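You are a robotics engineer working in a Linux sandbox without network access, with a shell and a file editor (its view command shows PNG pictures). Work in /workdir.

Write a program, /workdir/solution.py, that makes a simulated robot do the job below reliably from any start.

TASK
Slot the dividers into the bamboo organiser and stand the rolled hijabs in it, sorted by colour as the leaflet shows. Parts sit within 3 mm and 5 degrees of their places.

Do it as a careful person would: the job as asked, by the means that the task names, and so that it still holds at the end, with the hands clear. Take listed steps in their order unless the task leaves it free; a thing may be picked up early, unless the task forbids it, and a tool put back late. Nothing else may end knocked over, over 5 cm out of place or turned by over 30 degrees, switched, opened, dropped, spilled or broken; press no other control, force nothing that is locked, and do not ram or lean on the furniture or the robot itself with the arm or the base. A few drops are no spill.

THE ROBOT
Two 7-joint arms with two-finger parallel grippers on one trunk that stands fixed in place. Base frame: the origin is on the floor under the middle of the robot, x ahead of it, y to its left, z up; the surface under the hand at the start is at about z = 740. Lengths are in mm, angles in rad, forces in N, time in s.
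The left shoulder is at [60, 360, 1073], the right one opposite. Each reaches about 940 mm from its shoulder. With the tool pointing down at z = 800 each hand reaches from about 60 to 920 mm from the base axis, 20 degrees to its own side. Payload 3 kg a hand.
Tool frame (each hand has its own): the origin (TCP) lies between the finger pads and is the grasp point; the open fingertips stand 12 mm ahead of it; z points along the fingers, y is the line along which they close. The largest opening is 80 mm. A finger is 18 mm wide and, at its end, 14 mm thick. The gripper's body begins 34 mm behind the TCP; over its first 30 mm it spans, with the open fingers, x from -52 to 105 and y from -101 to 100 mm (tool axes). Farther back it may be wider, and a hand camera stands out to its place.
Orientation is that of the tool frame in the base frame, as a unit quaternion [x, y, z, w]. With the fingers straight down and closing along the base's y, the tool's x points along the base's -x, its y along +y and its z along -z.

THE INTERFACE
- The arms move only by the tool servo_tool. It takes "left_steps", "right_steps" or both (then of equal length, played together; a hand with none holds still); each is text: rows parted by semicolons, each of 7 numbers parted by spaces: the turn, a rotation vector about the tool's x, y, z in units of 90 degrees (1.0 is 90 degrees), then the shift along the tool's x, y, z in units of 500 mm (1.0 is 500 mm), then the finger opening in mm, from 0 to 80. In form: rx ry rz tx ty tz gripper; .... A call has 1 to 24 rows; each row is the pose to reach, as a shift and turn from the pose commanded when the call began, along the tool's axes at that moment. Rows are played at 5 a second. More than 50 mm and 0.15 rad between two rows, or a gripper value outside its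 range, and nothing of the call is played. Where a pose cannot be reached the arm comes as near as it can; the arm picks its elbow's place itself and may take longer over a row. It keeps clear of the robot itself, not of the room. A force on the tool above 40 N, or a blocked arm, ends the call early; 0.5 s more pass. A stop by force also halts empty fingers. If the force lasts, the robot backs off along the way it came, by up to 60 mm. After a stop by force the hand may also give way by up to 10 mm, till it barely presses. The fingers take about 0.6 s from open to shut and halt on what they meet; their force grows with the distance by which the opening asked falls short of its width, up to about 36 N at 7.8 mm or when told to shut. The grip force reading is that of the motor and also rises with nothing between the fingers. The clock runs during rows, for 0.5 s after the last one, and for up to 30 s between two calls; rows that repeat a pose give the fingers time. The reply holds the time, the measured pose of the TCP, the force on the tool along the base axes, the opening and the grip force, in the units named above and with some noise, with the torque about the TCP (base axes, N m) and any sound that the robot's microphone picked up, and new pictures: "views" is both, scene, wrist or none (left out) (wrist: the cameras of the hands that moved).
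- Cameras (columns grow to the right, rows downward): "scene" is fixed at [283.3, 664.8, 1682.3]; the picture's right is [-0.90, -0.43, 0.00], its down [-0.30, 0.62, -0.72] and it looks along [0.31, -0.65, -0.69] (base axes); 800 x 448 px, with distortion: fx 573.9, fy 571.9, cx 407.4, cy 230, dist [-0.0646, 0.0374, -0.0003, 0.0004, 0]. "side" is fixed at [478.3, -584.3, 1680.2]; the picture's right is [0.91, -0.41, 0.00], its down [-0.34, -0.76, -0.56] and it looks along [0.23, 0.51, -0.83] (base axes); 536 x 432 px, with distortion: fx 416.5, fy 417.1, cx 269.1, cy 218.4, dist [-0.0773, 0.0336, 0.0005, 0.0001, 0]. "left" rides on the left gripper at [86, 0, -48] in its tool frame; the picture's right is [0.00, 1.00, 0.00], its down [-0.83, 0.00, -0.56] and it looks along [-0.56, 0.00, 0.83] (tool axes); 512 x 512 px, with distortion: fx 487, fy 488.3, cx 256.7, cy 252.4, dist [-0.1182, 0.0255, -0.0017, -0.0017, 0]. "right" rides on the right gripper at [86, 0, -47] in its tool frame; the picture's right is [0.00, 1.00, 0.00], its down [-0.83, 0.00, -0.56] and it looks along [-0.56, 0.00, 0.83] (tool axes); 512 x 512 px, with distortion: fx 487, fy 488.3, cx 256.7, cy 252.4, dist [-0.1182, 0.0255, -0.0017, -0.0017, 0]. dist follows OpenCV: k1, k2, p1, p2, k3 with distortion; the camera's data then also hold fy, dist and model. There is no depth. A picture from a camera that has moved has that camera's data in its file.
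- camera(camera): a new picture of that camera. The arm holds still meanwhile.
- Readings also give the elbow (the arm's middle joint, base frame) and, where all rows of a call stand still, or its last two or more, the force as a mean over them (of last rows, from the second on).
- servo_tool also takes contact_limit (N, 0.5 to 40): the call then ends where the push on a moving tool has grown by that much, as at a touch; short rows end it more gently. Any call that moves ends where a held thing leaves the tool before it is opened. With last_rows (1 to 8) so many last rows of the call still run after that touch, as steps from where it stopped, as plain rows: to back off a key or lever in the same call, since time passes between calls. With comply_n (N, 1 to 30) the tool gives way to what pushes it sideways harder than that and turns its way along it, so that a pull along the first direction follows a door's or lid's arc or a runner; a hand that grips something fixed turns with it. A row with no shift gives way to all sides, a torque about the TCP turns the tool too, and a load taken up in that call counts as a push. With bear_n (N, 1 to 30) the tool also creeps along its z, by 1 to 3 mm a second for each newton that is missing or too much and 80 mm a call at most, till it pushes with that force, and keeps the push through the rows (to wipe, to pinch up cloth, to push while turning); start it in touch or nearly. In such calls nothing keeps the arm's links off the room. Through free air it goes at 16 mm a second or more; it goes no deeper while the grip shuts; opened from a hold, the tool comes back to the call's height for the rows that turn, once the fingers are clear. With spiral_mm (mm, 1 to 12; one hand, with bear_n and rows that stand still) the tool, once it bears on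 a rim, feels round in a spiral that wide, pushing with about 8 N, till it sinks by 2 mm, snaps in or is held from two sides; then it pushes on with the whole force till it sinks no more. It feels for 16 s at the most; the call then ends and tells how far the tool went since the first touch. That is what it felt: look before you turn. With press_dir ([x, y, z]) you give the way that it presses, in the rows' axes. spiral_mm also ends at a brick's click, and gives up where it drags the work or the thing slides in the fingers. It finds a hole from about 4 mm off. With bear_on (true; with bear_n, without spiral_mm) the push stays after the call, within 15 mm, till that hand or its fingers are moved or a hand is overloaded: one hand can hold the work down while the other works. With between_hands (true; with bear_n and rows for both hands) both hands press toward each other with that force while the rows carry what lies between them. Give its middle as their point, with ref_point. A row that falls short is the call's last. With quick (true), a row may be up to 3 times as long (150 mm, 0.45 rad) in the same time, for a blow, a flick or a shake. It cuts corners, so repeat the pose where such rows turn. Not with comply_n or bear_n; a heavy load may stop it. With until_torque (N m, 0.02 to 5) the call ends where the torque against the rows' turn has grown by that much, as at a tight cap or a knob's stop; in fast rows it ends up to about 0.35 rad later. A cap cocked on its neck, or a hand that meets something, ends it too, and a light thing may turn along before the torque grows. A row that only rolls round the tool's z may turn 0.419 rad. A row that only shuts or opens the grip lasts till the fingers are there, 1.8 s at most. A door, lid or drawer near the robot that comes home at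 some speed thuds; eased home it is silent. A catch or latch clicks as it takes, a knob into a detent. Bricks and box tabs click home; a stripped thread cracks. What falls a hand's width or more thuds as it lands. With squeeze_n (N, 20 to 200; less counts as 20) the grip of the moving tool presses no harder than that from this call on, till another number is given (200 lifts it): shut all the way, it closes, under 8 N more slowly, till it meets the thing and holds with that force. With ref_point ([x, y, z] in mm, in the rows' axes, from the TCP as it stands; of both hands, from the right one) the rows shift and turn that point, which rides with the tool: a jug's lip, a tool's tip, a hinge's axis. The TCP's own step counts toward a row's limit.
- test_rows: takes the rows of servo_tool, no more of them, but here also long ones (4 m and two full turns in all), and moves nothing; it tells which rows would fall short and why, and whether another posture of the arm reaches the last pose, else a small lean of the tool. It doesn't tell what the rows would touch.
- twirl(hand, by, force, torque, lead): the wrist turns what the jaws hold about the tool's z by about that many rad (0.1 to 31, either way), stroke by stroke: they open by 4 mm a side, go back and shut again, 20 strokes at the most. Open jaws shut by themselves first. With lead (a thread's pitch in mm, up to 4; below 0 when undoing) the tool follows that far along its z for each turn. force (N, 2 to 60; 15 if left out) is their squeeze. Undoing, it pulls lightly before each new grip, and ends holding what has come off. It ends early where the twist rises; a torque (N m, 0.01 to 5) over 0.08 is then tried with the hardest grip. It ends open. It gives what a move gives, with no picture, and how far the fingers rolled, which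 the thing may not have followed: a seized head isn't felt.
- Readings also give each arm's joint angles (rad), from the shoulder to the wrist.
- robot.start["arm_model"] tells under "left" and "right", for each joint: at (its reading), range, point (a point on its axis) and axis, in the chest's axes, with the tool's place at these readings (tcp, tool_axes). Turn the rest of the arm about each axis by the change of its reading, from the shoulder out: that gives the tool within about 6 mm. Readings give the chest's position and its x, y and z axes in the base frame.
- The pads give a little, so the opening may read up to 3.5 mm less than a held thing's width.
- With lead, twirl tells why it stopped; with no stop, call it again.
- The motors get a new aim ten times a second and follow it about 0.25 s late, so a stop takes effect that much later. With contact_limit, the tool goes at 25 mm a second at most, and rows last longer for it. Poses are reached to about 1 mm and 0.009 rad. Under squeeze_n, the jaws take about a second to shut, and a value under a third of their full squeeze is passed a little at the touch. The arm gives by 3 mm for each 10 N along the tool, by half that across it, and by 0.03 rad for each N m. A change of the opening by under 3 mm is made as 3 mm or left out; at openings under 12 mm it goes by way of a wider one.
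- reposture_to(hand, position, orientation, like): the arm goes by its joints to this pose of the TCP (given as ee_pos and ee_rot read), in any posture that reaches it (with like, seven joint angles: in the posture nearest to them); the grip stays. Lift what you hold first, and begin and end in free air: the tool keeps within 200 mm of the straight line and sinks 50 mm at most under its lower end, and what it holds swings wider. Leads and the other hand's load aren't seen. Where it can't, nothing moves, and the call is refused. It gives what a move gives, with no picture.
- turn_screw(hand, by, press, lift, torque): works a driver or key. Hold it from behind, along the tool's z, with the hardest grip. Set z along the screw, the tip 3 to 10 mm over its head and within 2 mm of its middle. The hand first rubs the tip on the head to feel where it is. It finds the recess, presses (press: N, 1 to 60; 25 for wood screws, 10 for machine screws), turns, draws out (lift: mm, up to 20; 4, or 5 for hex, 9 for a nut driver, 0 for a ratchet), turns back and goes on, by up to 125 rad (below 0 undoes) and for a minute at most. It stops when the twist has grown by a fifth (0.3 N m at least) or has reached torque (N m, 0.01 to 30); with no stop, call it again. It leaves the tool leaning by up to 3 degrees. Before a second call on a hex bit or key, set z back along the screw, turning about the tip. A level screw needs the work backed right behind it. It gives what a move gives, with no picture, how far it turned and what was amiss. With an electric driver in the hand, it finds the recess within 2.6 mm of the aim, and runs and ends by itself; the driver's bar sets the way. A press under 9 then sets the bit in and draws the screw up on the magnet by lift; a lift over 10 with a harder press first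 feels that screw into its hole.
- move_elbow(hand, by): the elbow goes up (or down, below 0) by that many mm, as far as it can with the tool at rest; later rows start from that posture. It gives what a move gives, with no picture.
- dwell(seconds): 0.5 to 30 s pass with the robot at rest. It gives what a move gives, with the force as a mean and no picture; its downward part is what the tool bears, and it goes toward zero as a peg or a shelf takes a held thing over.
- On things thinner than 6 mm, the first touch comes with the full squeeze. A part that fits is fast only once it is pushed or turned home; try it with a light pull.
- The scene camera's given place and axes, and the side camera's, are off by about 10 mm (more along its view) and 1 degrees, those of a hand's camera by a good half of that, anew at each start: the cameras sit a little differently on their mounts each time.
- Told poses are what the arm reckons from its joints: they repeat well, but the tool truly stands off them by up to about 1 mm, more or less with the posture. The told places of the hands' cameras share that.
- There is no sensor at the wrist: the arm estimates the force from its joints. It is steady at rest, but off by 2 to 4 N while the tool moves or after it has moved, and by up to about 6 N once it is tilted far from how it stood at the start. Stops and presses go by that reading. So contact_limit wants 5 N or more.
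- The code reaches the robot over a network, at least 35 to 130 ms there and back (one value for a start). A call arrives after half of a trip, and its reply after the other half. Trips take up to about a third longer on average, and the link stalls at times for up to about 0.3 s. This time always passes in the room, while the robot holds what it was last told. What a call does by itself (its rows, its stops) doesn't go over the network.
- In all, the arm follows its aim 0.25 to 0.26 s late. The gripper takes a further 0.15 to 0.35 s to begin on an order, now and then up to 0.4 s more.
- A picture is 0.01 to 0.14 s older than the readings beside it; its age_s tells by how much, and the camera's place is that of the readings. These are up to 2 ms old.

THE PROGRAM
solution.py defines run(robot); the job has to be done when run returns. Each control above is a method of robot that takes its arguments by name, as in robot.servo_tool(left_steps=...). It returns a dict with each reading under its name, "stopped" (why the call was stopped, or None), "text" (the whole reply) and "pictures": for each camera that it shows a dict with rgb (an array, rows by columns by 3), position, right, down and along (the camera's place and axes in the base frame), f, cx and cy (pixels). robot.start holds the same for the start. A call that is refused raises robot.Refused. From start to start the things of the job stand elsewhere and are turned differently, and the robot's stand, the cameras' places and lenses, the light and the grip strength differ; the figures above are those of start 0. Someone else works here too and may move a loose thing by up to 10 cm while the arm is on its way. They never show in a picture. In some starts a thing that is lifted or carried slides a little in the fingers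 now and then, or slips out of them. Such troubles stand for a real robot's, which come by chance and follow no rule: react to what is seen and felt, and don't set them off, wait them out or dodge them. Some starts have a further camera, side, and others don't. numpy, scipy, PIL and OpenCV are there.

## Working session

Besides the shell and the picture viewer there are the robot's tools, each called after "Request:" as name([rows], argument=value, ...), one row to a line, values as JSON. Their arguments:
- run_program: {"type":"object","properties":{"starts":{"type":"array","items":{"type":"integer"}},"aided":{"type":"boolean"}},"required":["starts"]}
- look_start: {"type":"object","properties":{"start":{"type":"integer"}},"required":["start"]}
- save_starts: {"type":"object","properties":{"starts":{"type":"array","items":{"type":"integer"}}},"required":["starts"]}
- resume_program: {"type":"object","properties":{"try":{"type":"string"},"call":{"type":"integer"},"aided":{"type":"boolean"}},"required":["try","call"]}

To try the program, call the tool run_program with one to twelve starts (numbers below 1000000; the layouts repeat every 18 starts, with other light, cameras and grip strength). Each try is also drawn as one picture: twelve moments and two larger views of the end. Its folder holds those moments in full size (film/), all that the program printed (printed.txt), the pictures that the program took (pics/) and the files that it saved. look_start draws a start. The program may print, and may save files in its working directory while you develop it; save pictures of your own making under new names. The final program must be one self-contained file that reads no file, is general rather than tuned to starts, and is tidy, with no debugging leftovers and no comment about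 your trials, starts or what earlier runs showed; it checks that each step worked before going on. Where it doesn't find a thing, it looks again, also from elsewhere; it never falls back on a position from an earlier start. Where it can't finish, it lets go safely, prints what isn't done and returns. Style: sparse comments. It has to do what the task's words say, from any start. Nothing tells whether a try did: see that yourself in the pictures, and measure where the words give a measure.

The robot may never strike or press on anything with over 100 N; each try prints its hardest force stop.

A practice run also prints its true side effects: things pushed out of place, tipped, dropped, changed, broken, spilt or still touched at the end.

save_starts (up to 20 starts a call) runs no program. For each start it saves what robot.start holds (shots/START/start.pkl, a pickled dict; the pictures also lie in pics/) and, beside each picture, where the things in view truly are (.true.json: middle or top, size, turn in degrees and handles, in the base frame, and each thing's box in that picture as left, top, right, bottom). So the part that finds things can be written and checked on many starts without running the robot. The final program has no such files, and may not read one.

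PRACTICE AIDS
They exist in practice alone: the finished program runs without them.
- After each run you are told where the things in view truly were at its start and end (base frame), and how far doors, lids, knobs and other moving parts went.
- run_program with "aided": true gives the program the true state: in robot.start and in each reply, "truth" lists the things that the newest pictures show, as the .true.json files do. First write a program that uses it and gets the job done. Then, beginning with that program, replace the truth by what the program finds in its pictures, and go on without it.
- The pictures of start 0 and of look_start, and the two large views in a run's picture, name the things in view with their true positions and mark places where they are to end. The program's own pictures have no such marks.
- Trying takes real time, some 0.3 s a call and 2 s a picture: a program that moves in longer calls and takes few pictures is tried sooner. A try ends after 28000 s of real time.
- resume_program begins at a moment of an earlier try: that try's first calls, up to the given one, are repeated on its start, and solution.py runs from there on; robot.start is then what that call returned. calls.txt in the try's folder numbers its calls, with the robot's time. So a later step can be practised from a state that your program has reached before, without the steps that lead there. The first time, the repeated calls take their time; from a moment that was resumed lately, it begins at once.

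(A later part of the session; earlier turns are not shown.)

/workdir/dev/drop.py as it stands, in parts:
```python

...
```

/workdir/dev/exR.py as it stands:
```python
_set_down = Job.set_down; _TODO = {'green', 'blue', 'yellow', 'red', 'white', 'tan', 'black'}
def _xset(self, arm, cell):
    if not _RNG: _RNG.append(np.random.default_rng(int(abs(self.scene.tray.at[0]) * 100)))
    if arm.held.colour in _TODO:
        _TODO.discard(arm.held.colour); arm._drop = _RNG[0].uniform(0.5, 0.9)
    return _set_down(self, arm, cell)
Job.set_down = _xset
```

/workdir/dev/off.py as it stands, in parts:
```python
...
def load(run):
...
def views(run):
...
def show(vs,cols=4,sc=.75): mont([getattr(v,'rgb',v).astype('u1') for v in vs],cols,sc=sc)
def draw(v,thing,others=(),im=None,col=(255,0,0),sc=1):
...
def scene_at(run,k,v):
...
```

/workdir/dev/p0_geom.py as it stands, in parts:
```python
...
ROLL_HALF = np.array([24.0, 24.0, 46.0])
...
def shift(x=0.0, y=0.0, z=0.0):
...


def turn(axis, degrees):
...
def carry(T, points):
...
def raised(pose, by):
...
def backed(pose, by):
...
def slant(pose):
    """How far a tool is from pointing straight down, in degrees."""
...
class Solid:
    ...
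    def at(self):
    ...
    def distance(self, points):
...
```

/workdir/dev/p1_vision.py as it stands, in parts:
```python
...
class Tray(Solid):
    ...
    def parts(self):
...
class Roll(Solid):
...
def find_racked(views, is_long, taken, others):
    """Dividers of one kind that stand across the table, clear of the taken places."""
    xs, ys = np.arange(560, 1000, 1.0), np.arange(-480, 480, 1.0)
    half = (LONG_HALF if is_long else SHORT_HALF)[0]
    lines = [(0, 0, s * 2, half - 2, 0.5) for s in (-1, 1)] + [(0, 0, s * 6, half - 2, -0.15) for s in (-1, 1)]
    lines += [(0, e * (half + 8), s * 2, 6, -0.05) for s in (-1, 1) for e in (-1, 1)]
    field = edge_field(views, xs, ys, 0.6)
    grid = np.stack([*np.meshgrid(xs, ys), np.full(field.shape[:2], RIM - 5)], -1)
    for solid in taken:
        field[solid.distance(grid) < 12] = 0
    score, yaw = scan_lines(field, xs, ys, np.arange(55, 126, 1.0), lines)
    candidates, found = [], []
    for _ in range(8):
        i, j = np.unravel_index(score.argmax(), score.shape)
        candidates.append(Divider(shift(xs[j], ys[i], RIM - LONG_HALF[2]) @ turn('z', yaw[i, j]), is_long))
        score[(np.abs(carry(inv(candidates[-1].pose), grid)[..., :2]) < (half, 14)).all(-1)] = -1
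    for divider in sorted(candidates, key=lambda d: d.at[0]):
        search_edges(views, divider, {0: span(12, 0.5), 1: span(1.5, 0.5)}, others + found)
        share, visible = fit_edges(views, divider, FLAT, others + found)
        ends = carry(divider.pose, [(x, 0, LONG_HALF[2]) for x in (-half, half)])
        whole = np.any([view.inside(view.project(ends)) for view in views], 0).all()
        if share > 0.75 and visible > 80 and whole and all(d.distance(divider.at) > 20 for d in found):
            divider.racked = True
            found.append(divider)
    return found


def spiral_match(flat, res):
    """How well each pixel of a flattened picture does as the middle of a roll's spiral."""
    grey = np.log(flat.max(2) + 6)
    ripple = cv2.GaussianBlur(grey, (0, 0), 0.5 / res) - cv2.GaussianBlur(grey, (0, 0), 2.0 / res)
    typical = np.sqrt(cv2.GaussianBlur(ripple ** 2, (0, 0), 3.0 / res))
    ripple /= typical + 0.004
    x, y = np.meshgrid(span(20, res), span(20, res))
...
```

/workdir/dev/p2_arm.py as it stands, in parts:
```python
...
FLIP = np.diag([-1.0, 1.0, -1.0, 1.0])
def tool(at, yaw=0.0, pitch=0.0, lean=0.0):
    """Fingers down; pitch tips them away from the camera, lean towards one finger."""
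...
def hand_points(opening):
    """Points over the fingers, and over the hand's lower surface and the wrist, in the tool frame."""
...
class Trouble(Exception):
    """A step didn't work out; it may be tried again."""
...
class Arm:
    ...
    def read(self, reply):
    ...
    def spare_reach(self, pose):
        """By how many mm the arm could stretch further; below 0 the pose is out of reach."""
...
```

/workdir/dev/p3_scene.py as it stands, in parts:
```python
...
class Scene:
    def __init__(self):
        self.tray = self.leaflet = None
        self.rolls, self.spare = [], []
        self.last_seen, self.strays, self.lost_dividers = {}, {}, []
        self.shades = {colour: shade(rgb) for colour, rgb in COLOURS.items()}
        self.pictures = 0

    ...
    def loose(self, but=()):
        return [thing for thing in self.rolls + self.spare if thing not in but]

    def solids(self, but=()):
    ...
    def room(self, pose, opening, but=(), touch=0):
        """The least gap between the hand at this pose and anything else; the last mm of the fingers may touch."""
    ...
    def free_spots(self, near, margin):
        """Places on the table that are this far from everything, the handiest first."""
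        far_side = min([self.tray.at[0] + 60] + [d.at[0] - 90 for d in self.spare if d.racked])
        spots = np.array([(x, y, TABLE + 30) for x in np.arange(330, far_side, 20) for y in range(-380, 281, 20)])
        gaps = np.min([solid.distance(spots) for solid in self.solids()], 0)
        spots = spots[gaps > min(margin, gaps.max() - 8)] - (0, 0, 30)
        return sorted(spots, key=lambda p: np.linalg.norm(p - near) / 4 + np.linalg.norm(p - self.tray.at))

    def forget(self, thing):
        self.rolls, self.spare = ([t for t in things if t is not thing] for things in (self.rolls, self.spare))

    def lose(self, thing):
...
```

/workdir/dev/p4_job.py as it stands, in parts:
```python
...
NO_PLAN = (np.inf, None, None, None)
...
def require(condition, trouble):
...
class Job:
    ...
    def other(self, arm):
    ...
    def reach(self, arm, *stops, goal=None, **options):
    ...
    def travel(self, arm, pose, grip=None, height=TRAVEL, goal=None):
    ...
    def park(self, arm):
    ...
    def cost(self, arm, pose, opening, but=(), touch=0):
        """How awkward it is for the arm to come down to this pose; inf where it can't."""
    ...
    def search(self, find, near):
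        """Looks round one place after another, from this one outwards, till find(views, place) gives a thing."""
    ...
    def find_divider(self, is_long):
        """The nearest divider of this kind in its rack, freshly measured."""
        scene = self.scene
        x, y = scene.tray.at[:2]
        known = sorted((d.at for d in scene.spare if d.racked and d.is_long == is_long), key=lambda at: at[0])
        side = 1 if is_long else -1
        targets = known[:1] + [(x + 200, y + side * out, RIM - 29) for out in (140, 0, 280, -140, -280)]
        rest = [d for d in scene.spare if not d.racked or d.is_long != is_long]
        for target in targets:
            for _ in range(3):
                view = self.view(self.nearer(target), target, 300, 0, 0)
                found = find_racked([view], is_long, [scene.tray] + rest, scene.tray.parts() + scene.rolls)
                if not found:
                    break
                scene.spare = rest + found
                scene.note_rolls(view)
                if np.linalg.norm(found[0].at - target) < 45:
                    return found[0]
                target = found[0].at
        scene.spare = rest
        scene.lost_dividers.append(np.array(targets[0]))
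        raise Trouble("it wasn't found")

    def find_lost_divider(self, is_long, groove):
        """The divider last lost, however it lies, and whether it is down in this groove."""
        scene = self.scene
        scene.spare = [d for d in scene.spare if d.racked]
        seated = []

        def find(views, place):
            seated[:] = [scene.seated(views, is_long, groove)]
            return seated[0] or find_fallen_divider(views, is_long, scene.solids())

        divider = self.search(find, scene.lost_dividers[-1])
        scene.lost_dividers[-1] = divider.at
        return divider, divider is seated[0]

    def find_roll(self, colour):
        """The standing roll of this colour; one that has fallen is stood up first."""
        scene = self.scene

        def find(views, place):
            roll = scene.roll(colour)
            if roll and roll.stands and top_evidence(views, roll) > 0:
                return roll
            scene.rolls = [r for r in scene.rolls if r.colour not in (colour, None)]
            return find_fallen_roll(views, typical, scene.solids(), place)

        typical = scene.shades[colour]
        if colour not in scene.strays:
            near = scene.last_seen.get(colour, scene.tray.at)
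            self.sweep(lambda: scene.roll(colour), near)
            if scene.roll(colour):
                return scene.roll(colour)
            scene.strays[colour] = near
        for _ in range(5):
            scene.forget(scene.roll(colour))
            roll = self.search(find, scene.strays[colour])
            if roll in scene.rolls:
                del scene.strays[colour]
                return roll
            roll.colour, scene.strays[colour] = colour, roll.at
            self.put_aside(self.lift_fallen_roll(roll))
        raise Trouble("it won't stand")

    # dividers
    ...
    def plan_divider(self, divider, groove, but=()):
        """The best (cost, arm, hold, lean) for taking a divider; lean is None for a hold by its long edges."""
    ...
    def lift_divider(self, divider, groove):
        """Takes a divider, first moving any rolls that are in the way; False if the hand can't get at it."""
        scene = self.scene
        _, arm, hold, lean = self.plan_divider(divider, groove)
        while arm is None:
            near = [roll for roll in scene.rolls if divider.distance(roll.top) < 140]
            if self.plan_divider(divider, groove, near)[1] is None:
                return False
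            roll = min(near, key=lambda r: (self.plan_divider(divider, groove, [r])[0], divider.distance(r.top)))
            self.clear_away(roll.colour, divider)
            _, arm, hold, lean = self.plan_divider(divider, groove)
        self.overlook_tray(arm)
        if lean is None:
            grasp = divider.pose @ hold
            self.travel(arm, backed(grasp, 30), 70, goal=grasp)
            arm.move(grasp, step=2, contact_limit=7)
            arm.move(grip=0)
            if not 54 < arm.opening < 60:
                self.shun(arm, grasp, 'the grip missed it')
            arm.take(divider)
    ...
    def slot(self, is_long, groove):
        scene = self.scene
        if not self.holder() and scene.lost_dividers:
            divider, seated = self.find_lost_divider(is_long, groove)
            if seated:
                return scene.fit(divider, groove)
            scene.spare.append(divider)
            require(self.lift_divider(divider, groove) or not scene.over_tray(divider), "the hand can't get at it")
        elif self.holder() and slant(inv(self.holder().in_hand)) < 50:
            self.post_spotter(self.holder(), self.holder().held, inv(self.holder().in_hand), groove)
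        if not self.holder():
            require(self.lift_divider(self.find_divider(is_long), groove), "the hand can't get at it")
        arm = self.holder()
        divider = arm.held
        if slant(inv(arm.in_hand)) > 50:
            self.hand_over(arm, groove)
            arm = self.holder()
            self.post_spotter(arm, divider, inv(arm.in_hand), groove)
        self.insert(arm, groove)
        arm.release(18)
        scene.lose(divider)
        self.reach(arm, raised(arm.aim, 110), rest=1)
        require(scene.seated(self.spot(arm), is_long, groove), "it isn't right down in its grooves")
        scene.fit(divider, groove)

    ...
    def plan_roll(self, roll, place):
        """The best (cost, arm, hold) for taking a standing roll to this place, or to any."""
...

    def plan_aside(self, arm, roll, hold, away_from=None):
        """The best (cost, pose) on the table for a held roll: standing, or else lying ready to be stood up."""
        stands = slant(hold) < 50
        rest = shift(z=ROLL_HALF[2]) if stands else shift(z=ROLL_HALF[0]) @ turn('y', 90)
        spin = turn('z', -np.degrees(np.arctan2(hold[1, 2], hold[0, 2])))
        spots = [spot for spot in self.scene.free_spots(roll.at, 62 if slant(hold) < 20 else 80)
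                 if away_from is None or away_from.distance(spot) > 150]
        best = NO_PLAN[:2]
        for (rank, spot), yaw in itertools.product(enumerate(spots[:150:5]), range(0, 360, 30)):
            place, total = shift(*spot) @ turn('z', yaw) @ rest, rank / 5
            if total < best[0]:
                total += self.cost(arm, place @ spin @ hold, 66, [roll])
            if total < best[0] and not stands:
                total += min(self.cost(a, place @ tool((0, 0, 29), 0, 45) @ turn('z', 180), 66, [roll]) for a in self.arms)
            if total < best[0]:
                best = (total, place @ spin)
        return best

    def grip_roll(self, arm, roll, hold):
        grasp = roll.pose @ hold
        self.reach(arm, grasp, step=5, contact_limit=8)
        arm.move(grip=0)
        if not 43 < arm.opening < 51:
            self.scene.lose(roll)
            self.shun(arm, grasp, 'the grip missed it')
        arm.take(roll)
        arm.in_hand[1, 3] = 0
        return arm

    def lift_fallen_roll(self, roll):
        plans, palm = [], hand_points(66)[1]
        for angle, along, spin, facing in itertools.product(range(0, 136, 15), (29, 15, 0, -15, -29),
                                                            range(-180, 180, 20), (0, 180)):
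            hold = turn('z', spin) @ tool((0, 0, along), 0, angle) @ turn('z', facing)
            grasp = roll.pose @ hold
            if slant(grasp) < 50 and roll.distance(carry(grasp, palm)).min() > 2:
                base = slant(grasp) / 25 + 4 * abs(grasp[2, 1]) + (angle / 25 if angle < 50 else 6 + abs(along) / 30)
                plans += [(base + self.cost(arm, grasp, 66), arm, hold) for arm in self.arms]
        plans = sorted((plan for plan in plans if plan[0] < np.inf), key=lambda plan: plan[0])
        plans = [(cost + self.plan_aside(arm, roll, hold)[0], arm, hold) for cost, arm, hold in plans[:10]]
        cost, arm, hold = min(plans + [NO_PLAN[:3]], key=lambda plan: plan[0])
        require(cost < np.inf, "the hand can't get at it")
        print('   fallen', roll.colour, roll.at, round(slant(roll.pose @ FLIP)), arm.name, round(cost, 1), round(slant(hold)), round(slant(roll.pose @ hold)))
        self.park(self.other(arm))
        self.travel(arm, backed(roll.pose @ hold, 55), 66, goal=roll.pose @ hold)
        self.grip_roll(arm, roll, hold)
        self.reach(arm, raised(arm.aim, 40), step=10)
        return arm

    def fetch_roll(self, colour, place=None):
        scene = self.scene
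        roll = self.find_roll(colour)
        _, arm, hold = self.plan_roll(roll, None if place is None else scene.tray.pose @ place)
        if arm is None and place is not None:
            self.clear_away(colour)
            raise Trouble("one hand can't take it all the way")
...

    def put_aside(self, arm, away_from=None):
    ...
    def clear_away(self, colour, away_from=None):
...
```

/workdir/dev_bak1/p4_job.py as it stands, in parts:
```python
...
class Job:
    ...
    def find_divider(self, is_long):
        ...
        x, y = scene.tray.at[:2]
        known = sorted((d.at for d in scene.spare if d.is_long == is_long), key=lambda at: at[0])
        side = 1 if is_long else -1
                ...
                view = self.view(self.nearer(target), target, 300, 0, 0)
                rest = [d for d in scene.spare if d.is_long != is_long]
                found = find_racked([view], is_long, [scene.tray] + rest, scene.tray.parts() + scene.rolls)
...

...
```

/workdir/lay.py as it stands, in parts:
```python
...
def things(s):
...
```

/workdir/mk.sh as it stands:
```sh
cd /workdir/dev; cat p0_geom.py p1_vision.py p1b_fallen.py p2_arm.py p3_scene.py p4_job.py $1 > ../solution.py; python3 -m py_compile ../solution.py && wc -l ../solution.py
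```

```bash
cd /workdir; cat > dev/t22.py <<'E'
exec(open('dev/off.py').read())
run,k,col='019_start3',3,'yellow'
V=views(run); idx=[i for i,v in enumerate(V) if v.tag=='view'][-5:]
job=scene_at(run,k,V[idx[-1]]); sc=job.scene
sc.rolls=[r for r in sc.rolls if r.colour not in (col,None)]
roll=Roll(pickle.load(open(f'/tmp/roll{k}.pkl','rb')))
hold=tool((0,0,0),0,90)@turn('z',180)
spots=sc.free_spots(roll.at,80); print(len(spots),spots[:150:5][:5])
arm=job.arms[0]
rest=shift(z=24)@turn('y',90)
for spot in spots[:150:25]:
  for yaw in range(0,360,60):
    place=shift(*spot)@turn('z',yaw)@rest
    g=place @ tool((0, 0, 29), 0, 45) @ turn('z', 180)
    g2=place @ tool((0, 0, 29), 0, 45)
    print(spot,yaw,job.cost(arm,place@hold,66,[roll]),slant(g),sc.room(g,66),sc.room(g2,66),[round(a.spare_reach(g)) for a in job.arms])
E
python3 dev/t22.py
```

```text
220 [array([670., 260., 740.]), array([450.,   0., 740.]), array([450., -40., 740.]), array([430., 120., 740.]), array([410.,  60., 740.])]
[670. 260. 740.] 0 6.115960186485577 45.00000000000001 -18.014950147016776 -18.014950147016776 [-17, -216]
[670. 260. 740.] 60 inf 45.00000000000001 -12.062445840513874 -10.761615568139426 [86, -263]
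[670. 260. 740.] 120 inf 45.00000000000001 -21.259528623126155 -21.259528623126155 [225, -100]
[670. 260. 740.] 180 inf 45.00000000000001 -12.062445840513874 -12.870170214982256 [191, 17]
[670. 260. 740.] 240 1.9568611078035567 45.00000000000001 -21.88685666758132 -21.88685666758132 [202, 47]
[670. 260. 740.] 300 inf 45.00000000000001 -14.206349275927254 -14.206349275927254 [-100, -50]
[410. 100. 740.] 0 2.2578464301651513 45.00000000000001 -12.062445840513874 -1.6479399319714503 [189, 84]
[410. 100. 740.] 60 1.8578464301651514 45.00000000000001 -12.062445840513874 -2.336563313040756 [141, 22]
[410. 100. 740.] 120 1.4578464301651513 45.00000000000001 -12.062445840513874 8.797204204489276 [39, -100]
[410. 100. 740.] 180 1.8127019298655944 45.00000000000001 -12.062445840513874 8.797204204489276 [44, 192]
[410. 100. 740.] 240 2.2127019298655943 45.00000000000001 -12.062445840513874 8.797204204489276 [-100, 157]
[410. 100. 740.] 300 inf 45.00000000000001 -12.062445840513874 -2.9614021597916462 [-100, 225]
[390. 140. 740.] 0 2.378604520001132 45.00000000000001 -12.062445840513874 8.32794180892766 [223, 72]
[390. 140. 740.] 60 1.9786045200011322 45.00000000000001 -12.062445840513874 8.48356276068118 [115, 0]
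[390. 140. 740.] 120 1.5786045200011323 45.00000000000001 -12.062445840513874 8.797204204489276 [8, -100]
[390. 140. 740.] 180 1.8945831859011553 45.00000000000001 -12.062445840513874 8.797204204489276 [10, 219]
[390. 140. 740.] 240 2.294583185901155 45.00000000000001 -12.062445840513874 8.797204204489276 [-100, 175]
[390. 140. 740.] 300 inf 45.00000000000001 -12.062445840513874 5.525147549071903 [-100, 235]
[370. 160. 740.] 0 2.561207823495481 45.00000000000001 -12.062445840513874 8.797204204489276 [221, 73]
[370. 160. 740.] 60 2.1612078234954812 45.00000000000001 -12.062445840513874 8.797204204489276 [94, -6]
[370. 160. 740.] 120 1.7612078234954813 45.00000000000001 -12.062445840513874 8.797204204489276 [-13, -100]
[370. 160. 740.] 180 2.065710049358003 45.00000000000001 -12.062445840513874 8.797204204489276 [-11, 230]
[370. 160. 740.] 240 2.4657100493580026 45.00000000000001 -12.062445840513874 8.797204204489276 [-100, 181]
[370. 160. 740.] 300 inf 45.00000000000001 -12.062445840513874 8.797204204489276 [-100, 234]
[330.  60. 740.] 0 2.2577978757146338 45.00000000000001 -12.062445840513874 8.797204204489276 [230, 169]
[330.  60. 740.] 60 1.8577978757146336 45.00000000000001 -12.062445840513874 8.797204204489276 [84, 99]
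[330.  60. 740.] 120 1.5647070604228286 45.00000000000001 -12.062445840513874 8.797204204489276 [20, -100]
[330.  60. 740.] 180 1.9647070604228287 45.00000000000001 -12.062445840513874 8.797204204489276 [32, 131]
[330.  60. 740.] 240 inf 45.00000000000001 -12.062445840513874 8.797204204489276 [-100, 95]
[330.  60. 740.] 300 2.6577978757146337 45.00000000000001 -12.062445840513874 8.797204204489276 [196, 143]
[390. 280. 740.] 0 3.546960300462694 45.00000000000001 -19.7147016695172 -19.7147016695172 [210, -29]
[390. 280. 740.] 60 3.146960300462694 45.00000000000001 -12.062445840513874 -6.627350459229291 [117, -120]
[390. 280. 740.] 120 2.7469603004626943 45.00000000000001 -12.062445840513874 8.797204204489276 [-20, -100]
[390. 280. 740.] 180 2.7954977757362194 45.00000000000001 -12.062445840513874 8.797204204489276 [-26, 124]
[390. 280. 740.] 240 3.1954977757362193 45.00000000000001 -12.062445840513874 8.797204204489276 [-100, 187]
[390. 280. 740.] 300 inf 45.00000000000001 -12.062445840513874 8.797204204489276 [-100, 136]
```

```bash
cd /workdir; python3 - <<'E'
import re
p='dev/p4_job.py'; s=open(p).read()
def rep(a,b,cnt=1):
    global s
    assert s.count(a)==cnt,(a,s.count(a)); s=s.replace(a,b)

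rep('''        scene.spare = [d for d in scene.spare if d.racked]
        seated = []
''','''        scene.lying, seated = [], []
''')
rep('''d.at for d in scene.spare if d.racked and d.is_long == is_long''','''d.at for d in scene.spare if d.is_long == is_long''')
rep('''rest = [d for d in scene.spare if not d.racked or d.is_long != is_long]''','''rest = [d for d in scene.spare if d.is_long != is_long]''')
rep('''find_racked([view], is_long, [scene.tray] + rest, scene.tray.parts() + scene.rolls)''','''find_racked([view], is_long, [scene.tray] + rest, scene.tray.parts() + scene.rolls)''')
rep('''        for _ in range(5):
            scene.forget(scene.roll(colour))
            roll = self.search(find, scene.strays[colour])
            if roll in scene.rolls:
                del scene.strays[colour]
                return roll
            roll.colour, scene.strays[colour] = colour, roll.at
            self.put_aside(self.lift_fallen_roll(roll))
        raise Trouble("it won't stand")
''','''        for _ in range(8):
            scene.forget(scene.roll(colour))
            scene.lying = [thing for thing in scene.lying if getattr(thing, 'colour', None) != colour]
            roll = self.search(find, scene.strays[colour])
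            if roll in scene.rolls:
                del scene.strays[colour]
                return roll
            roll.colour, scene.strays[colour] = colour, roll.at
            scene.lying.append(roll)
            self.turn_up(roll)
        raise Trouble("it won't stand")

    def make_room(self, thing, plan):
        """Moves the standing roll that most hinders plan(ignored things); False if no rolls are to blame."""
        near = [roll for roll in self.scene.rolls if thing.distance(roll.top) < 150]
        free = [roll for roll in near if self.plan_roll(roll, None)[1]]
        if not free or plan(near)[1] is None:
            return False
        self.clear_away(min(free, key=lambda roll: (plan([roll])[0], thing.distance(roll.top))).colour, thing)
        return True
''')
rep('''        _, arm, hold, lean = self.plan_divider(divider, groove)
        while arm is None:
            near = [roll for roll in scene.rolls if divider.distance(roll.top) < 140]
            if self.plan_divider(divider, groove, near)[1] is None:
                return False
            roll = min(near, key=lambda r: (self.plan_divider(divider, groove, [r])[0], divider.distance(r.top)))
            self.clear_away(roll.colour, divider)
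            _, arm, hold, lean = self.plan_divider(divider, groove)
''','''        _, arm, hold, lean = self.plan_divider(divider, groove)
        while arm is None:
            if not self.make_room(divider, lambda but: self.plan_divider(divider, groove, but)):
                return False
            _, arm, hold, lean = self.plan_divider(divider, groove)
''')
rep('''            scene.spare.append(divider)
''','''            scene.lying.append(divider)
''')
a=s.index('    def plan_aside('); b=s.index('    def grip_roll(')
s=s[:a]+'''    def plan_aside(self, arm, roll, hold, away_from=None):
        """The best (cost, pose) on the table for a held roll: standing, or else ready to be turned further up."""
        tipped = 90 * int(np.searchsorted((50, 140), slant(hold)))
        rest = shift(z=ROLL_HALF[0 if tipped == 90 else 2]) @ turn('y', tipped)
        spin = turn('z', -np.degrees(np.arctan2(hold[1, 2], hold[0, 2])))
        next_hold = tool((0, 0, 29 if tipped == 90 else -29), 0, tipped - 45) @ turn('z', 2 * tipped - 180)
        spots = [spot for spot in self.scene.free_spots(roll.at, 62 if slant(hold) < 20 else 80)
                 if away_from is None or away_from.distance(spot) > 150]
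        best = NO_PLAN[:2]
        for (rank, spot), yaw in itertools.product(enumerate(spots[:150:5]), range(0, 360, 30)):
            place, total = shift(*spot) @ turn('z', yaw) @ rest, rank / 5
            if total < best[0]:
                total += self.cost(arm, place @ spin @ hold, 66, [roll])
            if total < best[0] and tipped:
                total += min(self.cost(either, place @ next_hold, 66, [roll]) for either in self.arms)
            if total < best[0]:
                best = (total, place @ spin)
        return best

    def plan_fallen(self, roll, but=()):
        """The best (cost, arm, hold) for taking a fallen roll, as near its top end as may be."""
        plans, palm = [], hand_points(66)[1]
        for angle, along, spin, facing in itertools.product(range(0, 181, 15), (29, 15, 0, -15, -29),
                                                            range(-180, 180, 20), (0, 180)):
            hold = turn('z', spin) @ tool((0, 0, along), 0, angle) @ turn('z', facing)
            grasp = roll.pose @ hold
            if slant(grasp) < 50 and roll.distance(carry(grasp, palm)).min() > 2:
                base = slant(grasp) / 25 + 4 * abs(grasp[2, 1]) + 6 * (angle > 140)
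                base += angle / 25 if angle < 50 else 6 + abs(along) / 30
                plans += [(base + self.cost(arm, grasp, 66, [roll, *but]), arm, hold) for arm in self.arms]
        return sorted((plan for plan in plans if plan[0] < np.inf), key=lambda plan: plan[0]) + [NO_PLAN[:3]]

'''+s[b:]
a=s.index('    def lift_fallen_roll('); b=s.index('    def fetch_roll(')
s=s[:a]+'''    def turn_up(self, roll):
        """Brings a fallen roll a step nearer to standing on the table."""
        cost, arm, hold = min([(cost + self.plan_aside(arm, roll, hold)[0], arm, hold)
                               for cost, arm, hold in self.plan_fallen(roll)[:-1][:10]] + [NO_PLAN[:3]],
                              key=lambda plan: plan[0])
        if cost == np.inf:
            return require(self.make_room(roll, lambda but: self.plan_fallen(roll, but)[0]), "the hand can't get at it")
        print('   fallen', roll.colour, roll.at, round(slant(roll.pose @ FLIP)), arm.name, round(cost, 1), round(slant(hold)), round(slant(roll.pose @ hold)))
        self.park(self.other(arm))
        self.travel(arm, backed(roll.pose @ hold, 55), 66, goal=roll.pose @ hold)
        self.grip_roll(arm, roll, hold)
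        self.reach(arm, raised(arm.aim, 40), step=10)
        self.put_aside(arm)

'''+s[b:]
open(p,'w').write(s)
p='dev/p3_scene.py'; s=open(p).read()
rep('self.rolls, self.spare = [], []','self.rolls, self.spare, self.lying = [], [], []')
rep('for thing in self.rolls + self.spare if','for thing in self.rolls + self.spare + self.lying if')
rep('for d in self.spare if d.racked]','for d in self.spare]')
rep('''        self.rolls, self.spare = ([t for t in things if t is not thing] for things in (self.rolls, self.spare))
''','''        for things in (self.rolls, self.spare, self.lying):
            things[:] = [other for other in things if other is not thing]
''')
open(p,'w').write(s)
E
grep -n "racked" dev/p*.py
cat > dev/t21.py <<'E'
exec(open('dev/off.py').read())
for run,k,col in (('019_start3',3,'yellow'),('019_start11',11,'yellow'),('019_start12',12,'black')):
    V=views(run); idx=[i for i,v in enumerate(V) if v.tag=='view'][-5:]
    job=scene_at(run,k,V[idx[-1]]); sc=job.scene
    sc.rolls=[r for r in sc.rolls if r.colour not in (col,None)]
    roll=Roll(pickle.load(open(f'/tmp/roll{k}.pkl','rb'))); sc.lying=[roll]
    for step in range(4):
        t=time.time(); plans=job.plan_fallen(roll); t1=time.time()-t
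        P=[(c+job.plan_aside(a,roll,h)[0],a,h) for c,a,h in plans[:-1][:10]]
        c,a,h=min(P,key=lambda p:p[0]); place=job.plan_aside(a,roll,h)[1]
        print(k,len(plans),round(c,1),a.name,'hold',round(slant(h)),'grasp',round(slant(roll.pose@h)),'place',place[:3,3],round(slant(place@FLIP)),round(t1,1),round(time.time()-t,1))
        roll.pose=place
        if place[2,2]>.9: break
E
python3 dev/t21.py
```

```text
dev/p1_vision.py:36:        self.is_long, self.racked = is_long, False
dev/p1_vision.py:273:def find_racked(views, is_long, taken, others):
dev/p1_vision.py:295:            divider.racked = True
dev/p4_job.py:144:        scene.spare = find_racked(pairs[0] + pairs[1], True, [scene.tray], scene.solids())
dev/p4_job.py:208:                found = find_racked([view], is_long, [scene.tray] + rest, scene.tray.parts() + scene.rolls)
dev/p4_job.py:283:        pitches = (0, 8, -8) if divider.racked else (0, 8, -8, 20, -20)
dev/p4_job.py:385:        if not divider.racked:
3 13 12.0 left hold 90 grasp 0 place [430.  60. 764.] 90 0.8 8.0
3 44 6.5 right hold 45 grasp 45 place [450. 180. 786.] 0 1.3 5.9
11 2 16.0 left hold 105 grasp 16 place [370. -40. 764.] 90 0.8 2.3
11 52 7.4 right hold 45 grasp 45 place [ 550. -300.  786.] 0 1.3 5.8Traceback (most recent call last):
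  File "/workdir/dev/t21.py", line 10, in <module>
    c,a,h=min(P,key=lambda p:p[0]); place=job.plan_aside(a,roll,h)[1]
          ~~~^^^^^^^^^^^^^^^^^^^^^
ValueError: min() iterable argument is empty
```

```bash
cd /workdir; cat > dev/t22.py <<'E'
exec(open('dev/off.py').read())
run,k,col='019_start12',12,'black'
V=views(run); idx=[i for i,v in enumerate(V) if v.tag=='view'][-5:]
job=scene_at(run,k,V[idx[-1]]); sc=job.scene
print([(r.colour,r.at) for r in sc.rolls]); print(sc.tray.pose)
sc.rolls=[r for r in sc.rolls if r.colour not in (col,None)]
roll=Roll(pickle.load(open(f'/tmp/roll{k}.pkl','rb')))
for spin in range(-180,180,20):
    g=roll.pose@turn('z',spin)@tool((0,0,-29),0,180)
    f,b=hand_points(66); P=carry(g,np.vstack([f,b]))
    d=[(s.distance(P).min(),type(s).__name__,s.at.round()) for s in sc.solids()]
    print(spin,round(slant(g)),min(d,key=lambda x:x[0]),[round(a.spare_reach(g)) for a in job.arms])
im=[draw(V[i],roll,sc.solids(),sc=1.2) for i in idx]
show(im,3,.7)
E
python3 dev/t22.py
```

```text
[('purple', array([ 648.71, -108.7 ,  791.  ])), ('brown', array([516.62, -50.89, 791.  ])), ('pink', array([ 584.8 , -111.63,  791.  ])), ('green', array([640.23,  83.72, 791.  ])), ('blue', array([647.03, -44.33, 791.  ])), ('yellow', array([578.39,  80.39, 791.  ])), ('teal', array([642.29,  18.8 , 791.  ])), ('red', array([581.48, -46.72, 791.  ])), ('white', array([511.5 ,  76.53, 791.  ])), ('tan', array([515.01,  13.12, 791.  ]))]
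[[  0.04   1.     0.   581.17]
 [ -1.     0.04   0.   -15.6 ]
 [  0.     0.     1.   772.  ]
 [  0.     0.     0.     1.  ]]
-180 2 (np.float64(-2.1098481038789174), 'Roll', array([517., -51., 791.])) [142, 186]
-160 2 (np.float64(-6.683562930203493), 'Roll', array([517., -51., 791.])) [142, 186]
-140 2 (np.float64(-6.56279518316137), 'Roll', array([517., -51., 791.])) [142, 186]
-120 2 (np.float64(2.8147067741113005), 'Solid', array([584., -80., 774.])) [142, 186]
-100 2 (np.float64(0.11866490630238147), 'Roll', array([ 585., -112.,  791.])) [142, 186]
-80 2 (np.float64(-5.7679028643140065), 'Roll', array([ 585., -112.,  791.])) [142, 186]
-60 2 (np.float64(-6.441975523380847), 'Roll', array([ 585., -112.,  791.])) [142, -100]
-40 2 (np.float64(2.4193468316519784), 'Solid', array([ 587., -146.,  772.])) [142, -100]
-20 2 (np.float64(2.4865368184134695), 'Solid', array([ 587., -146.,  772.])) [142, -100]
0 2 (np.float64(-2.1098481038789068), 'Roll', array([517., -51., 791.])) [142, 186]
20 2 (np.float64(-6.683562930203493), 'Roll', array([517., -51., 791.])) [142, 186]
40 2 (np.float64(-6.56279518316137), 'Roll', array([517., -51., 791.])) [142, 186]
60 2 (np.float64(2.8147067741113005), 'Solid', array([584., -80., 774.])) [142, 186]
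80 2 (np.float64(0.11866490630238857), 'Roll', array([ 585., -112.,  791.])) [142, 186]
100 2 (np.float64(-5.7679028643140136), 'Roll', array([ 585., -112.,  791.])) [-100, 186]
120 2 (np.float64(-6.441975523380851), 'Roll', array([ 585., -112.,  791.])) [-100, 186]
140 2 (np.float64(2.4193468316519784), 'Solid', array([ 587., -146.,  772.])) [-100, 186]
160 2 (np.float64(2.4865368184134695), 'Solid', array([ 587., -146.,  772.])) [142, 186]
```

```bash
cd /workdir; python3 - <<'E'
p='dev/p4_job.py'; s=open(p).read()
def rep(a,b,cnt=1):
    global s
    assert s.count(a)==cnt,(a,s.count(a)); s=s.replace(a,b)
rep(" @ turn('z', 2 * tipped - 180)","")
rep("range(0, 181, 15), (29, 15, 0, -15, -29),","range(0, 181, 15), (34, 29, 15, 0, -15, -29, -34),")
rep("+ 6 * (angle > 140)\n","+ 6 * (angle > 140) + 2 * (abs(along) > 30)\n")
open(p,'w').write(s)
E
python3 dev/t21.py; sh mk.sh "dbg.py drop.py exR.py"
```

```text
3 18 12.0 left hold 90 grasp 0 place [430.  60. 764.] 90 1.2 8.7
3 61 6.5 right hold 45 grasp 45 place [450. 180. 786.] 0 2.1 6.5
11 2 16.0 left hold 105 grasp 16 place [370. -40. 764.] 90 1.3 2.9
11 73 7.4 right hold 45 grasp 45 place [ 550. -300.  786.] 0 2.1 6.6
12 40 18.8 right hold 180 grasp 2 place [390. -40. 786.] 180 2.1 11.3
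12 405 14.7 left hold 135 grasp 45 place [330.  60. 764.] 90 2.0 14.0
12 47 7.0 right hold 45 grasp 45 place [390. -60. 786.] 0 1.2 7.9
1951 ../solution.py
```

Request:
run_program(starts=[3,11,12], aided=true)

```text
start 3: the program ran to its end; ended at 1365 s after 756 calls; force stops 0; side effects: none; picture: runs/020_start3/film.png
truly, at the start (base frame, mm): bamboo organiser middle [632.0, 27.0, 772.0], turned -87.0 degrees; long divider middle [822.0, 209.0, 775.0], turned -88.0 degrees; long divider middle [857.0, 210.0, 775.0], turned -88.0 degrees; short divider middle [792.0, -110.0, 775.0], turned -90.0 degrees; short divider middle [827.0, -110.0, 775.0], turned -90.0 degrees; short divider middle [862.0, -110.0, 775.0], turned -90.0 degrees; rolled hijab middle [596.0, -154.0, 786.0], turned 0.0 degrees; rolled hijab middle [455.0, 148.0, 786.0], turned 15.0 degrees; rolled hijab middle [602.0, -274.0, 786.0], turned -117.0 degrees; rolled hijab middle [677.0, 312.0, 786.0], turned 171.0 degrees; rolled hijab middle [743.0, 218.0, 786.0], turned 54.0 degrees; rolled hijab middle [383.0, -266.0, 786.0], turned 154.0 degrees; rolled hijab middle [760.0, 347.0, 786.0], turned 48.0 degrees; rolled hijab middle [815.0, -277.0, 786.0], turned -159.0 degrees; rolled hijab middle [431.0, -152.0, 786.0], turned -41.0 degrees; rolled hijab middle [522.0, 325.0, 786.0], turned 130.0 degrees
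truly, at the end (base frame, mm): bamboo organiser middle [632.0, 27.0, 772.0], turned -87.0 degrees; long divider middle [665.0, 28.0, 774.0], turned -87.0 degrees; long divider middle [601.0, 25.0, 774.0], turned -87.0 degrees; short divider middle [629.0, 91.0, 774.0], turned -177.0 degrees; short divider middle [633.0, 27.0, 774.0], turned -177.0 degrees; short divider middle [636.0, -37.0, 774.0], turned 2.0 degrees; rolled hijab middle [693.0, 126.0, 791.0], turned -20.0 degrees; rolled hijab middle [695.0, 62.0, 791.0], turned 17.0 degrees; rolled hijab middle [699.0, -2.0, 791.0], turned 13.0 degrees; rolled hijab middle [701.0, -66.0, 791.0], turned 144.0 degrees; rolled hijab middle [627.0, 123.0, 791.0], turned 82.0 degrees; rolled hijab middle [632.0, 58.0, 791.0], turned -174.0 degrees; rolled hijab middle [635.0, -5.0, 791.0], turned 79.0 degrees; rolled hijab middle [638.0, -69.0, 791.0], turned -126.0 degrees; rolled hijab middle [565.0, 119.0, 791.0], turned -88.0 degrees; rolled hijab middle [567.0, 56.0, 791.0], turned 101.0 degrees
  NOTE _dstand ('white',) it slipped out of the fingers
  NOTE _dstand ('white',) it doesn't stand in the middle of its cell
  NOTE _dstand ('tan',) it slipped out of the fingers
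  NOTE _dstand ('black',) it slipped out of the fingers
END 1364.6 1355.4

start 11: the program ran to its end; ended at 1801 s after 882 calls; force stops 0; side effects: none; picture: runs/020_start11/film.png
truly, at the start (base frame, mm): bamboo organiser middle [586.0, -70.0, 772.0], turned -90.0 degrees; long divider middle [779.0, 47.0, 775.0], turned -92.0 degrees; long divider middle [814.0, 46.0, 775.0], turned -92.0 degrees; short divider middle [742.0, -210.0, 775.0], turned -90.0 degrees; short divider middle [777.0, -210.0, 775.0], turned -90.0 degrees; short divider middle [812.0, -210.0, 775.0], turned -90.0 degrees; rolled hijab middle [602.0, -283.0, 786.0], turned 175.0 degrees; rolled hijab middle [432.0, 3.0, 786.0], turned -124.0 degrees; rolled hijab middle [640.0, -402.0, 786.0], turned 177.0 degrees; rolled hijab middle [549.0, 237.0, 786.0], turned 62.0 degrees; rolled hijab middle [711.0, 132.0, 786.0], turned 23.0 degrees; rolled hijab middle [453.0, -360.0, 786.0], turned -127.0 degrees; rolled hijab middle [708.0, 240.0, 786.0], turned -100.0 degrees; rolled hijab middle [775.0, -349.0, 786.0], turned -1.0 degrees; rolled hijab middle [417.0, -186.0, 786.0], turned -32.0 degrees; rolled hijab middle [414.0, 113.0, 786.0], turned -86.0 degrees
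truly, at the end (base frame, mm): bamboo organiser middle [586.0, -70.0, 772.0], turned -90.0 degrees; long divider middle [619.0, -70.0, 774.0], turned -90.0 degrees; long divider middle [555.0, -70.0, 774.0], turned -90.0 degrees; short divider middle [587.0, -6.0, 774.0], turned 180.0 degrees; short divider middle [587.0, -70.0, 774.0], turned -180.0 degrees; short divider middle [587.0, -134.0, 774.0], turned 180.0 degrees; rolled hijab middle [651.0, 26.0, 791.0], turned 108.0 degrees; rolled hijab middle [651.0, -39.0, 791.0], turned -139.0 degrees; rolled hijab middle [651.0, -103.0, 791.0], turned -58.0 degrees; rolled hijab middle [651.0, -165.0, 791.0], turned 47.0 degrees; rolled hijab middle [587.0, 26.0, 791.0], turned 139.0 degrees; rolled hijab middle [588.0, -38.0, 791.0], turned -100.0 degrees; rolled hijab middle [588.0, -103.0, 791.0], turned -64.0 degrees; rolled hijab middle [587.0, -167.0, 791.0], turned 29.0 degrees; rolled hijab middle [523.0, 26.0, 791.0], turned -70.0 degrees; rolled hijab middle [569.0, 138.0, 786.0], turned 157.0 degrees
  NOTE _dstand ('black',) the hand can't get at it
  NOTE _dstand ('black',) the hand can't get at it
  NOTE _dstand ('black',) the hand can't get at it
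Not done: standing the black hijab, checking the hijabs (the hand can't get at it).
END 1516.5 1800.9

start 12: the program ran to its end; ended at 1629 s after 822 calls; force stops 0; side effects: none; picture: runs/020_start12/film.png
truly, at the start (base frame, mm): bamboo organiser middle [581.0, -16.0, 772.0], turned -88.0 degrees; long divider middle [746.0, 176.0, 775.0], turned -94.0 degrees; long divider middle [781.0, 173.0, 775.0], turned -94.0 degrees; short divider middle [742.0, -160.0, 775.0], turned -90.0 degrees; short divider middle [777.0, -160.0, 775.0], turned -90.0 degrees; short divider middle [812.0, -160.0, 775.0], turned -90.0 degrees; rolled hijab middle [607.0, -210.0, 786.0], turned 19.0 degrees; rolled hijab middle [379.0, 210.0, 786.0], turned 142.0 degrees; rolled hijab middle [580.0, -337.0, 786.0], turned -174.0 degrees; rolled hijab middle [498.0, 192.0, 786.0], turned -29.0 degrees; rolled hijab middle [680.0, 246.0, 786.0], turned 88.0 degrees; rolled hijab middle [400.0, -151.0, 786.0], turned -121.0 degrees; rolled hijab middle [674.0, 348.0, 786.0], turned -25.0 degrees; rolled hijab middle [765.0, -316.0, 786.0], turned 82.0 degrees; rolled hijab middle [506.0, -212.0, 786.0], turned -23.0 degrees; rolled hijab middle [432.0, 297.0, 786.0], turned 91.0 degrees
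truly, at the end (base frame, mm): bamboo organiser middle [581.0, -16.0, 772.0], turned -88.0 degrees; long divider middle [614.0, -15.0, 774.0], turned -88.0 degrees; long divider middle [550.0, -17.0, 774.0], turned -88.0 degrees; short divider middle [580.0, 48.0, 774.0], turned -178.0 degrees; short divider middle [582.0, -16.0, 774.0], turned -178.0 degrees; short divider middle [584.0, -80.0, 774.0], turned -178.0 degrees; rolled hijab middle [643.0, 82.0, 791.0], turned 27.0 degrees; rolled hijab middle [645.0, 18.0, 791.0], turned 87.0 degrees; rolled hijab middle [649.0, -45.0, 791.0], turned -97.0 degrees; rolled hijab middle [650.0, -110.0, 791.0], turned -42.0 degrees; rolled hijab middle [580.0, 81.0, 791.0], turned 128.0 degrees; rolled hijab middle [582.0, 17.0, 791.0], turned -89.0 degrees; rolled hijab middle [584.0, -48.0, 791.0], turned -1.0 degrees; rolled hijab middle [586.0, -112.0, 791.0], turned 130.0 degrees; rolled hijab middle [516.0, 77.0, 791.0], turned -30.0 degrees; rolled hijab middle [518.0, 13.0, 791.0], turned -132.0 degrees
  NOTE _dstand ('red',) it slipped out of the fingers
  NOTE _dstand ('white',) it slipped out of the fingers
  NOTE _dstand ('tan',) it slipped out of the fingers
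  NOTE _dstand ('black',) it slipped out of the fingers
END 1622.3 1628.8
```

```bash
cd /workdir; cat > dev/d.sh <<'E'
for r in "$@"; do echo == $r; grep -v ' look ' /workdir/runs/$r/dbg.txt | grep -v -E '^   (seated|hover|hold|off|entry|ERR|check)' | sed 's/stopped in row.*as asked;.*got/touch/' | cut -c1-170 | uniq -c | sed 's/^ *1 //' ; done
E
sh dev/d.sh 020_start11 | tail -32; sh dev/d.sh 020_start3 | tail -32; python3 - <<'E'
exec(open('/workdir/dev/off.py').read())
V=views('020_start11'); idx=[i for i,v in enumerate(V) if v.tag=='view']
show([V[i] for i in idx[-5:]],3,.8); print(V[idx[-1]].rolls and [(c,p[:3,3].round()) for p,c in V[idx[-1]].rolls])
E
```

```text
  !! call 400 left _fmove stopped: touch [509.8 180.1 815.3] [0.1, 1.1, -0.4] 46.8  [0.271, 0.363, -0.054, 2.389, 1.393, 0.787, -2.588]
   placed yellow 0.6162602051261139
   placed orange 1.2019050139592595
   FORCED DROP Roll 10 12 [614.9 -26.  932. ]
  NOTE _dstand ('red',) it slipped out of the fingers
  !! call 460 left _fmove stopped: stopped in row 3 (left hand): the held thing left the tool; the commanded pose is now the measured one [593.7 -10.2 957.1] [0.1, 0.4, 1
  NOTE _dstand ('red',) the left hand was held up
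   fallen red [603.3 -41.6 860. ] 90 right 6.6 45 45
  !! call 479 right _fmove stopped: touch [391.1 -58.  815.4] [1.7, 1.8, 0.5] 46.8  [0.677, 0.421, 0.281, 2.293, -0.944, 1.096, -0.393]
   placed red 0.8320909830507653
   placed pink 0.4265410038293644
   FORCED DROP Roll 5 9 [ 453.1 -114.8  932. ]
  NOTE _dstand ('white',) it slipped out of the fingers
   placed white 0.5995713748428045
   FORCED DROP Roll 6 8 [480.5  22.5 932. ]
  NOTE _dstand ('tan',) it slipped out of the fingers
   fallen tan [420.9  20.  762.4] 90 right 12.1 90 0
  !! call 591 right _fmove stopped: touch [330.9 -77.5 762.8] [2.0, -0.4, 1.8] 46.8  [1.168, 0.363, -0.22, 2.674, 0.658, 0.131, -0.738]
   fallen tan [331.1 -80.3 763.3] 89 left 7.0 45 44
  !! call 615 left _fmove stopped: touch [391.4  39.2 815.3] [1.6, 2.0, 2.9] 47.2  [-0.892, -0.902, 2.035, 2.539, 0.056, 0.307, 1.74]
   placed tan 0.23247539157155903
   placed brown 1.8807571729812542
  NOTE _dstand ('brown',) it doesn't stand in the middle of its cell
   placed brown 0.21962038899893965
   FORCED DROP Roll 8 10 [546.3 -86.1 932. ]
  NOTE _dstand ('black',) it slipped out of the fingers
   fallen black [ 514.8 -173.2  791.5] 177 left 18.7 180 3
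  !! call 715 left _fmove stopped: touch [370.7 -81.8 817. ] [0.7, -0.2, 2.7] 47.5  [0.846, 0.419, 0.105, 2.251, -0.077, 0.473, -0.269]
  !! call 736 right _fmove stopped: touch [ 570.5 -280.3  814.6] [1.9, -0.3, -0.1] 47.5  [0.49, 0.4, -0.307, 2.33, 0.274, 0.443, -0.956]
  !! call 769 right _fmove stopped: touch [570.7 139.6 815.2] [0.3, 0.1, 0.1] 47.5  [0.819, 0.833, -0.056, 1.494, 0.068, 0.822, -0.438]
      7   NOTE _dstand ('black',) the hand can't get at it
Not done: standing the black hijab, checking the hijabs (the hand can't get at it).
   placed blue 0.827702618477399
   placed purple 0.9976712094534083
   FORCED DROP Roll 6 8 [674.9 159.2 932. ]
  NOTE _dstand ('yellow',) it slipped out of the fingers
   fallen yellow [670.3 242.2 762.5] 90 left 12.2 90 0
  !! call 384 left _fmove stopped: touch [437.   46.2 762.8] [-1.2, 1.0, -1.3] 46.7  [1.112, 0.511, -0.34, 2.367, 0.529, 0.33, -0.216]
   fallen yellow [450.6  39.8 763.2] 90 right 6.6 45 45
   placed yellow 1.4451454700108142
   placed orange 0.9719714333454895
   FORCED DROP Roll 7 12 [704.9 189.2 932. ]
  NOTE _dstand ('red',) it slipped out of the fingers
   placed red 1.4246277113747183
   placed pink 0.9039552599066117
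   FORCED DROP Roll 6 10 [488.3 -36.5 932. ]
  NOTE _dstand ('white',) it slipped out of the fingers
   placed white 1.7439758150057456
  NOTE _dstand ('white',) it doesn't stand in the middle of its cell
   placed white 0.7226086511744049
   FORCED DROP Roll 6 10 [542.7 208.  932. ]
  NOTE _dstand ('tan',) it slipped out of the fingers
   fallen tan [499.7 241.1 762.1] 90 left 13.8 90 0
  !! call 616 left _fmove stopped: touch [426.3  53.5 762.2] [-0.7, 0.6, 0.2] 46.7  [0.812, 0.456, -0.089, 2.435, 0.148, 0.25, 0.061]
   fallen tan [450.   37.3 763.1] 91 right 7.3 45 46
  !! call 641 right _fmove stopped: touch [ 450.6 -100.1  815.9] [-1.9, -1.9, 3.6] 47.0  [0.37, 0.314, 0.082, 2.475, 1.634, 0.67, -2.632]
   placed tan 0.7835042013350715
   placed brown 0.9181156312231588
   FORCED DROP Roll 8 11 [567.8  46.3 932. ]
  NOTE _dstand ('black',) it slipped out of the fingers
   fallen black [567.   44.6 889.9] 0 left 1.2 0 0
  !! call 717 left _fmove stopped: touch [450.5  -0.8 821.7] [-1.2, -0.1, 0.2] 47.0  [1.112, 0.412, -0.342, 2.278, 0.276, 0.49, -0.466]
  !! call 718 left _fmove stopped: touch [450.5  -0.7 821.7] [-1.7, -0.1, 0.0] 47.0  [1.112, 0.412, -0.34, 2.278, 0.276, 0.49, -0.464]
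   placed black 1.064908748835148
[('purple', array([ 653., -166.,  791.])), ('pink', array([ 588., -166.,  791.])), ('green', array([652.,  26., 791.])), ('blue', array([ 652., -104.,  791.])), ('teal', array([652., -39., 791.])), ('red', array([ 589., -103.,  791.])), ('orange', array([588., -38., 791.])), ('yellow', array([587.,  26., 791.])), ('white', array([526.,  26., 791.])), ('brown', array([ 573., -282.,  786.])), ('tan', array([570., 139., 786.]))]
```

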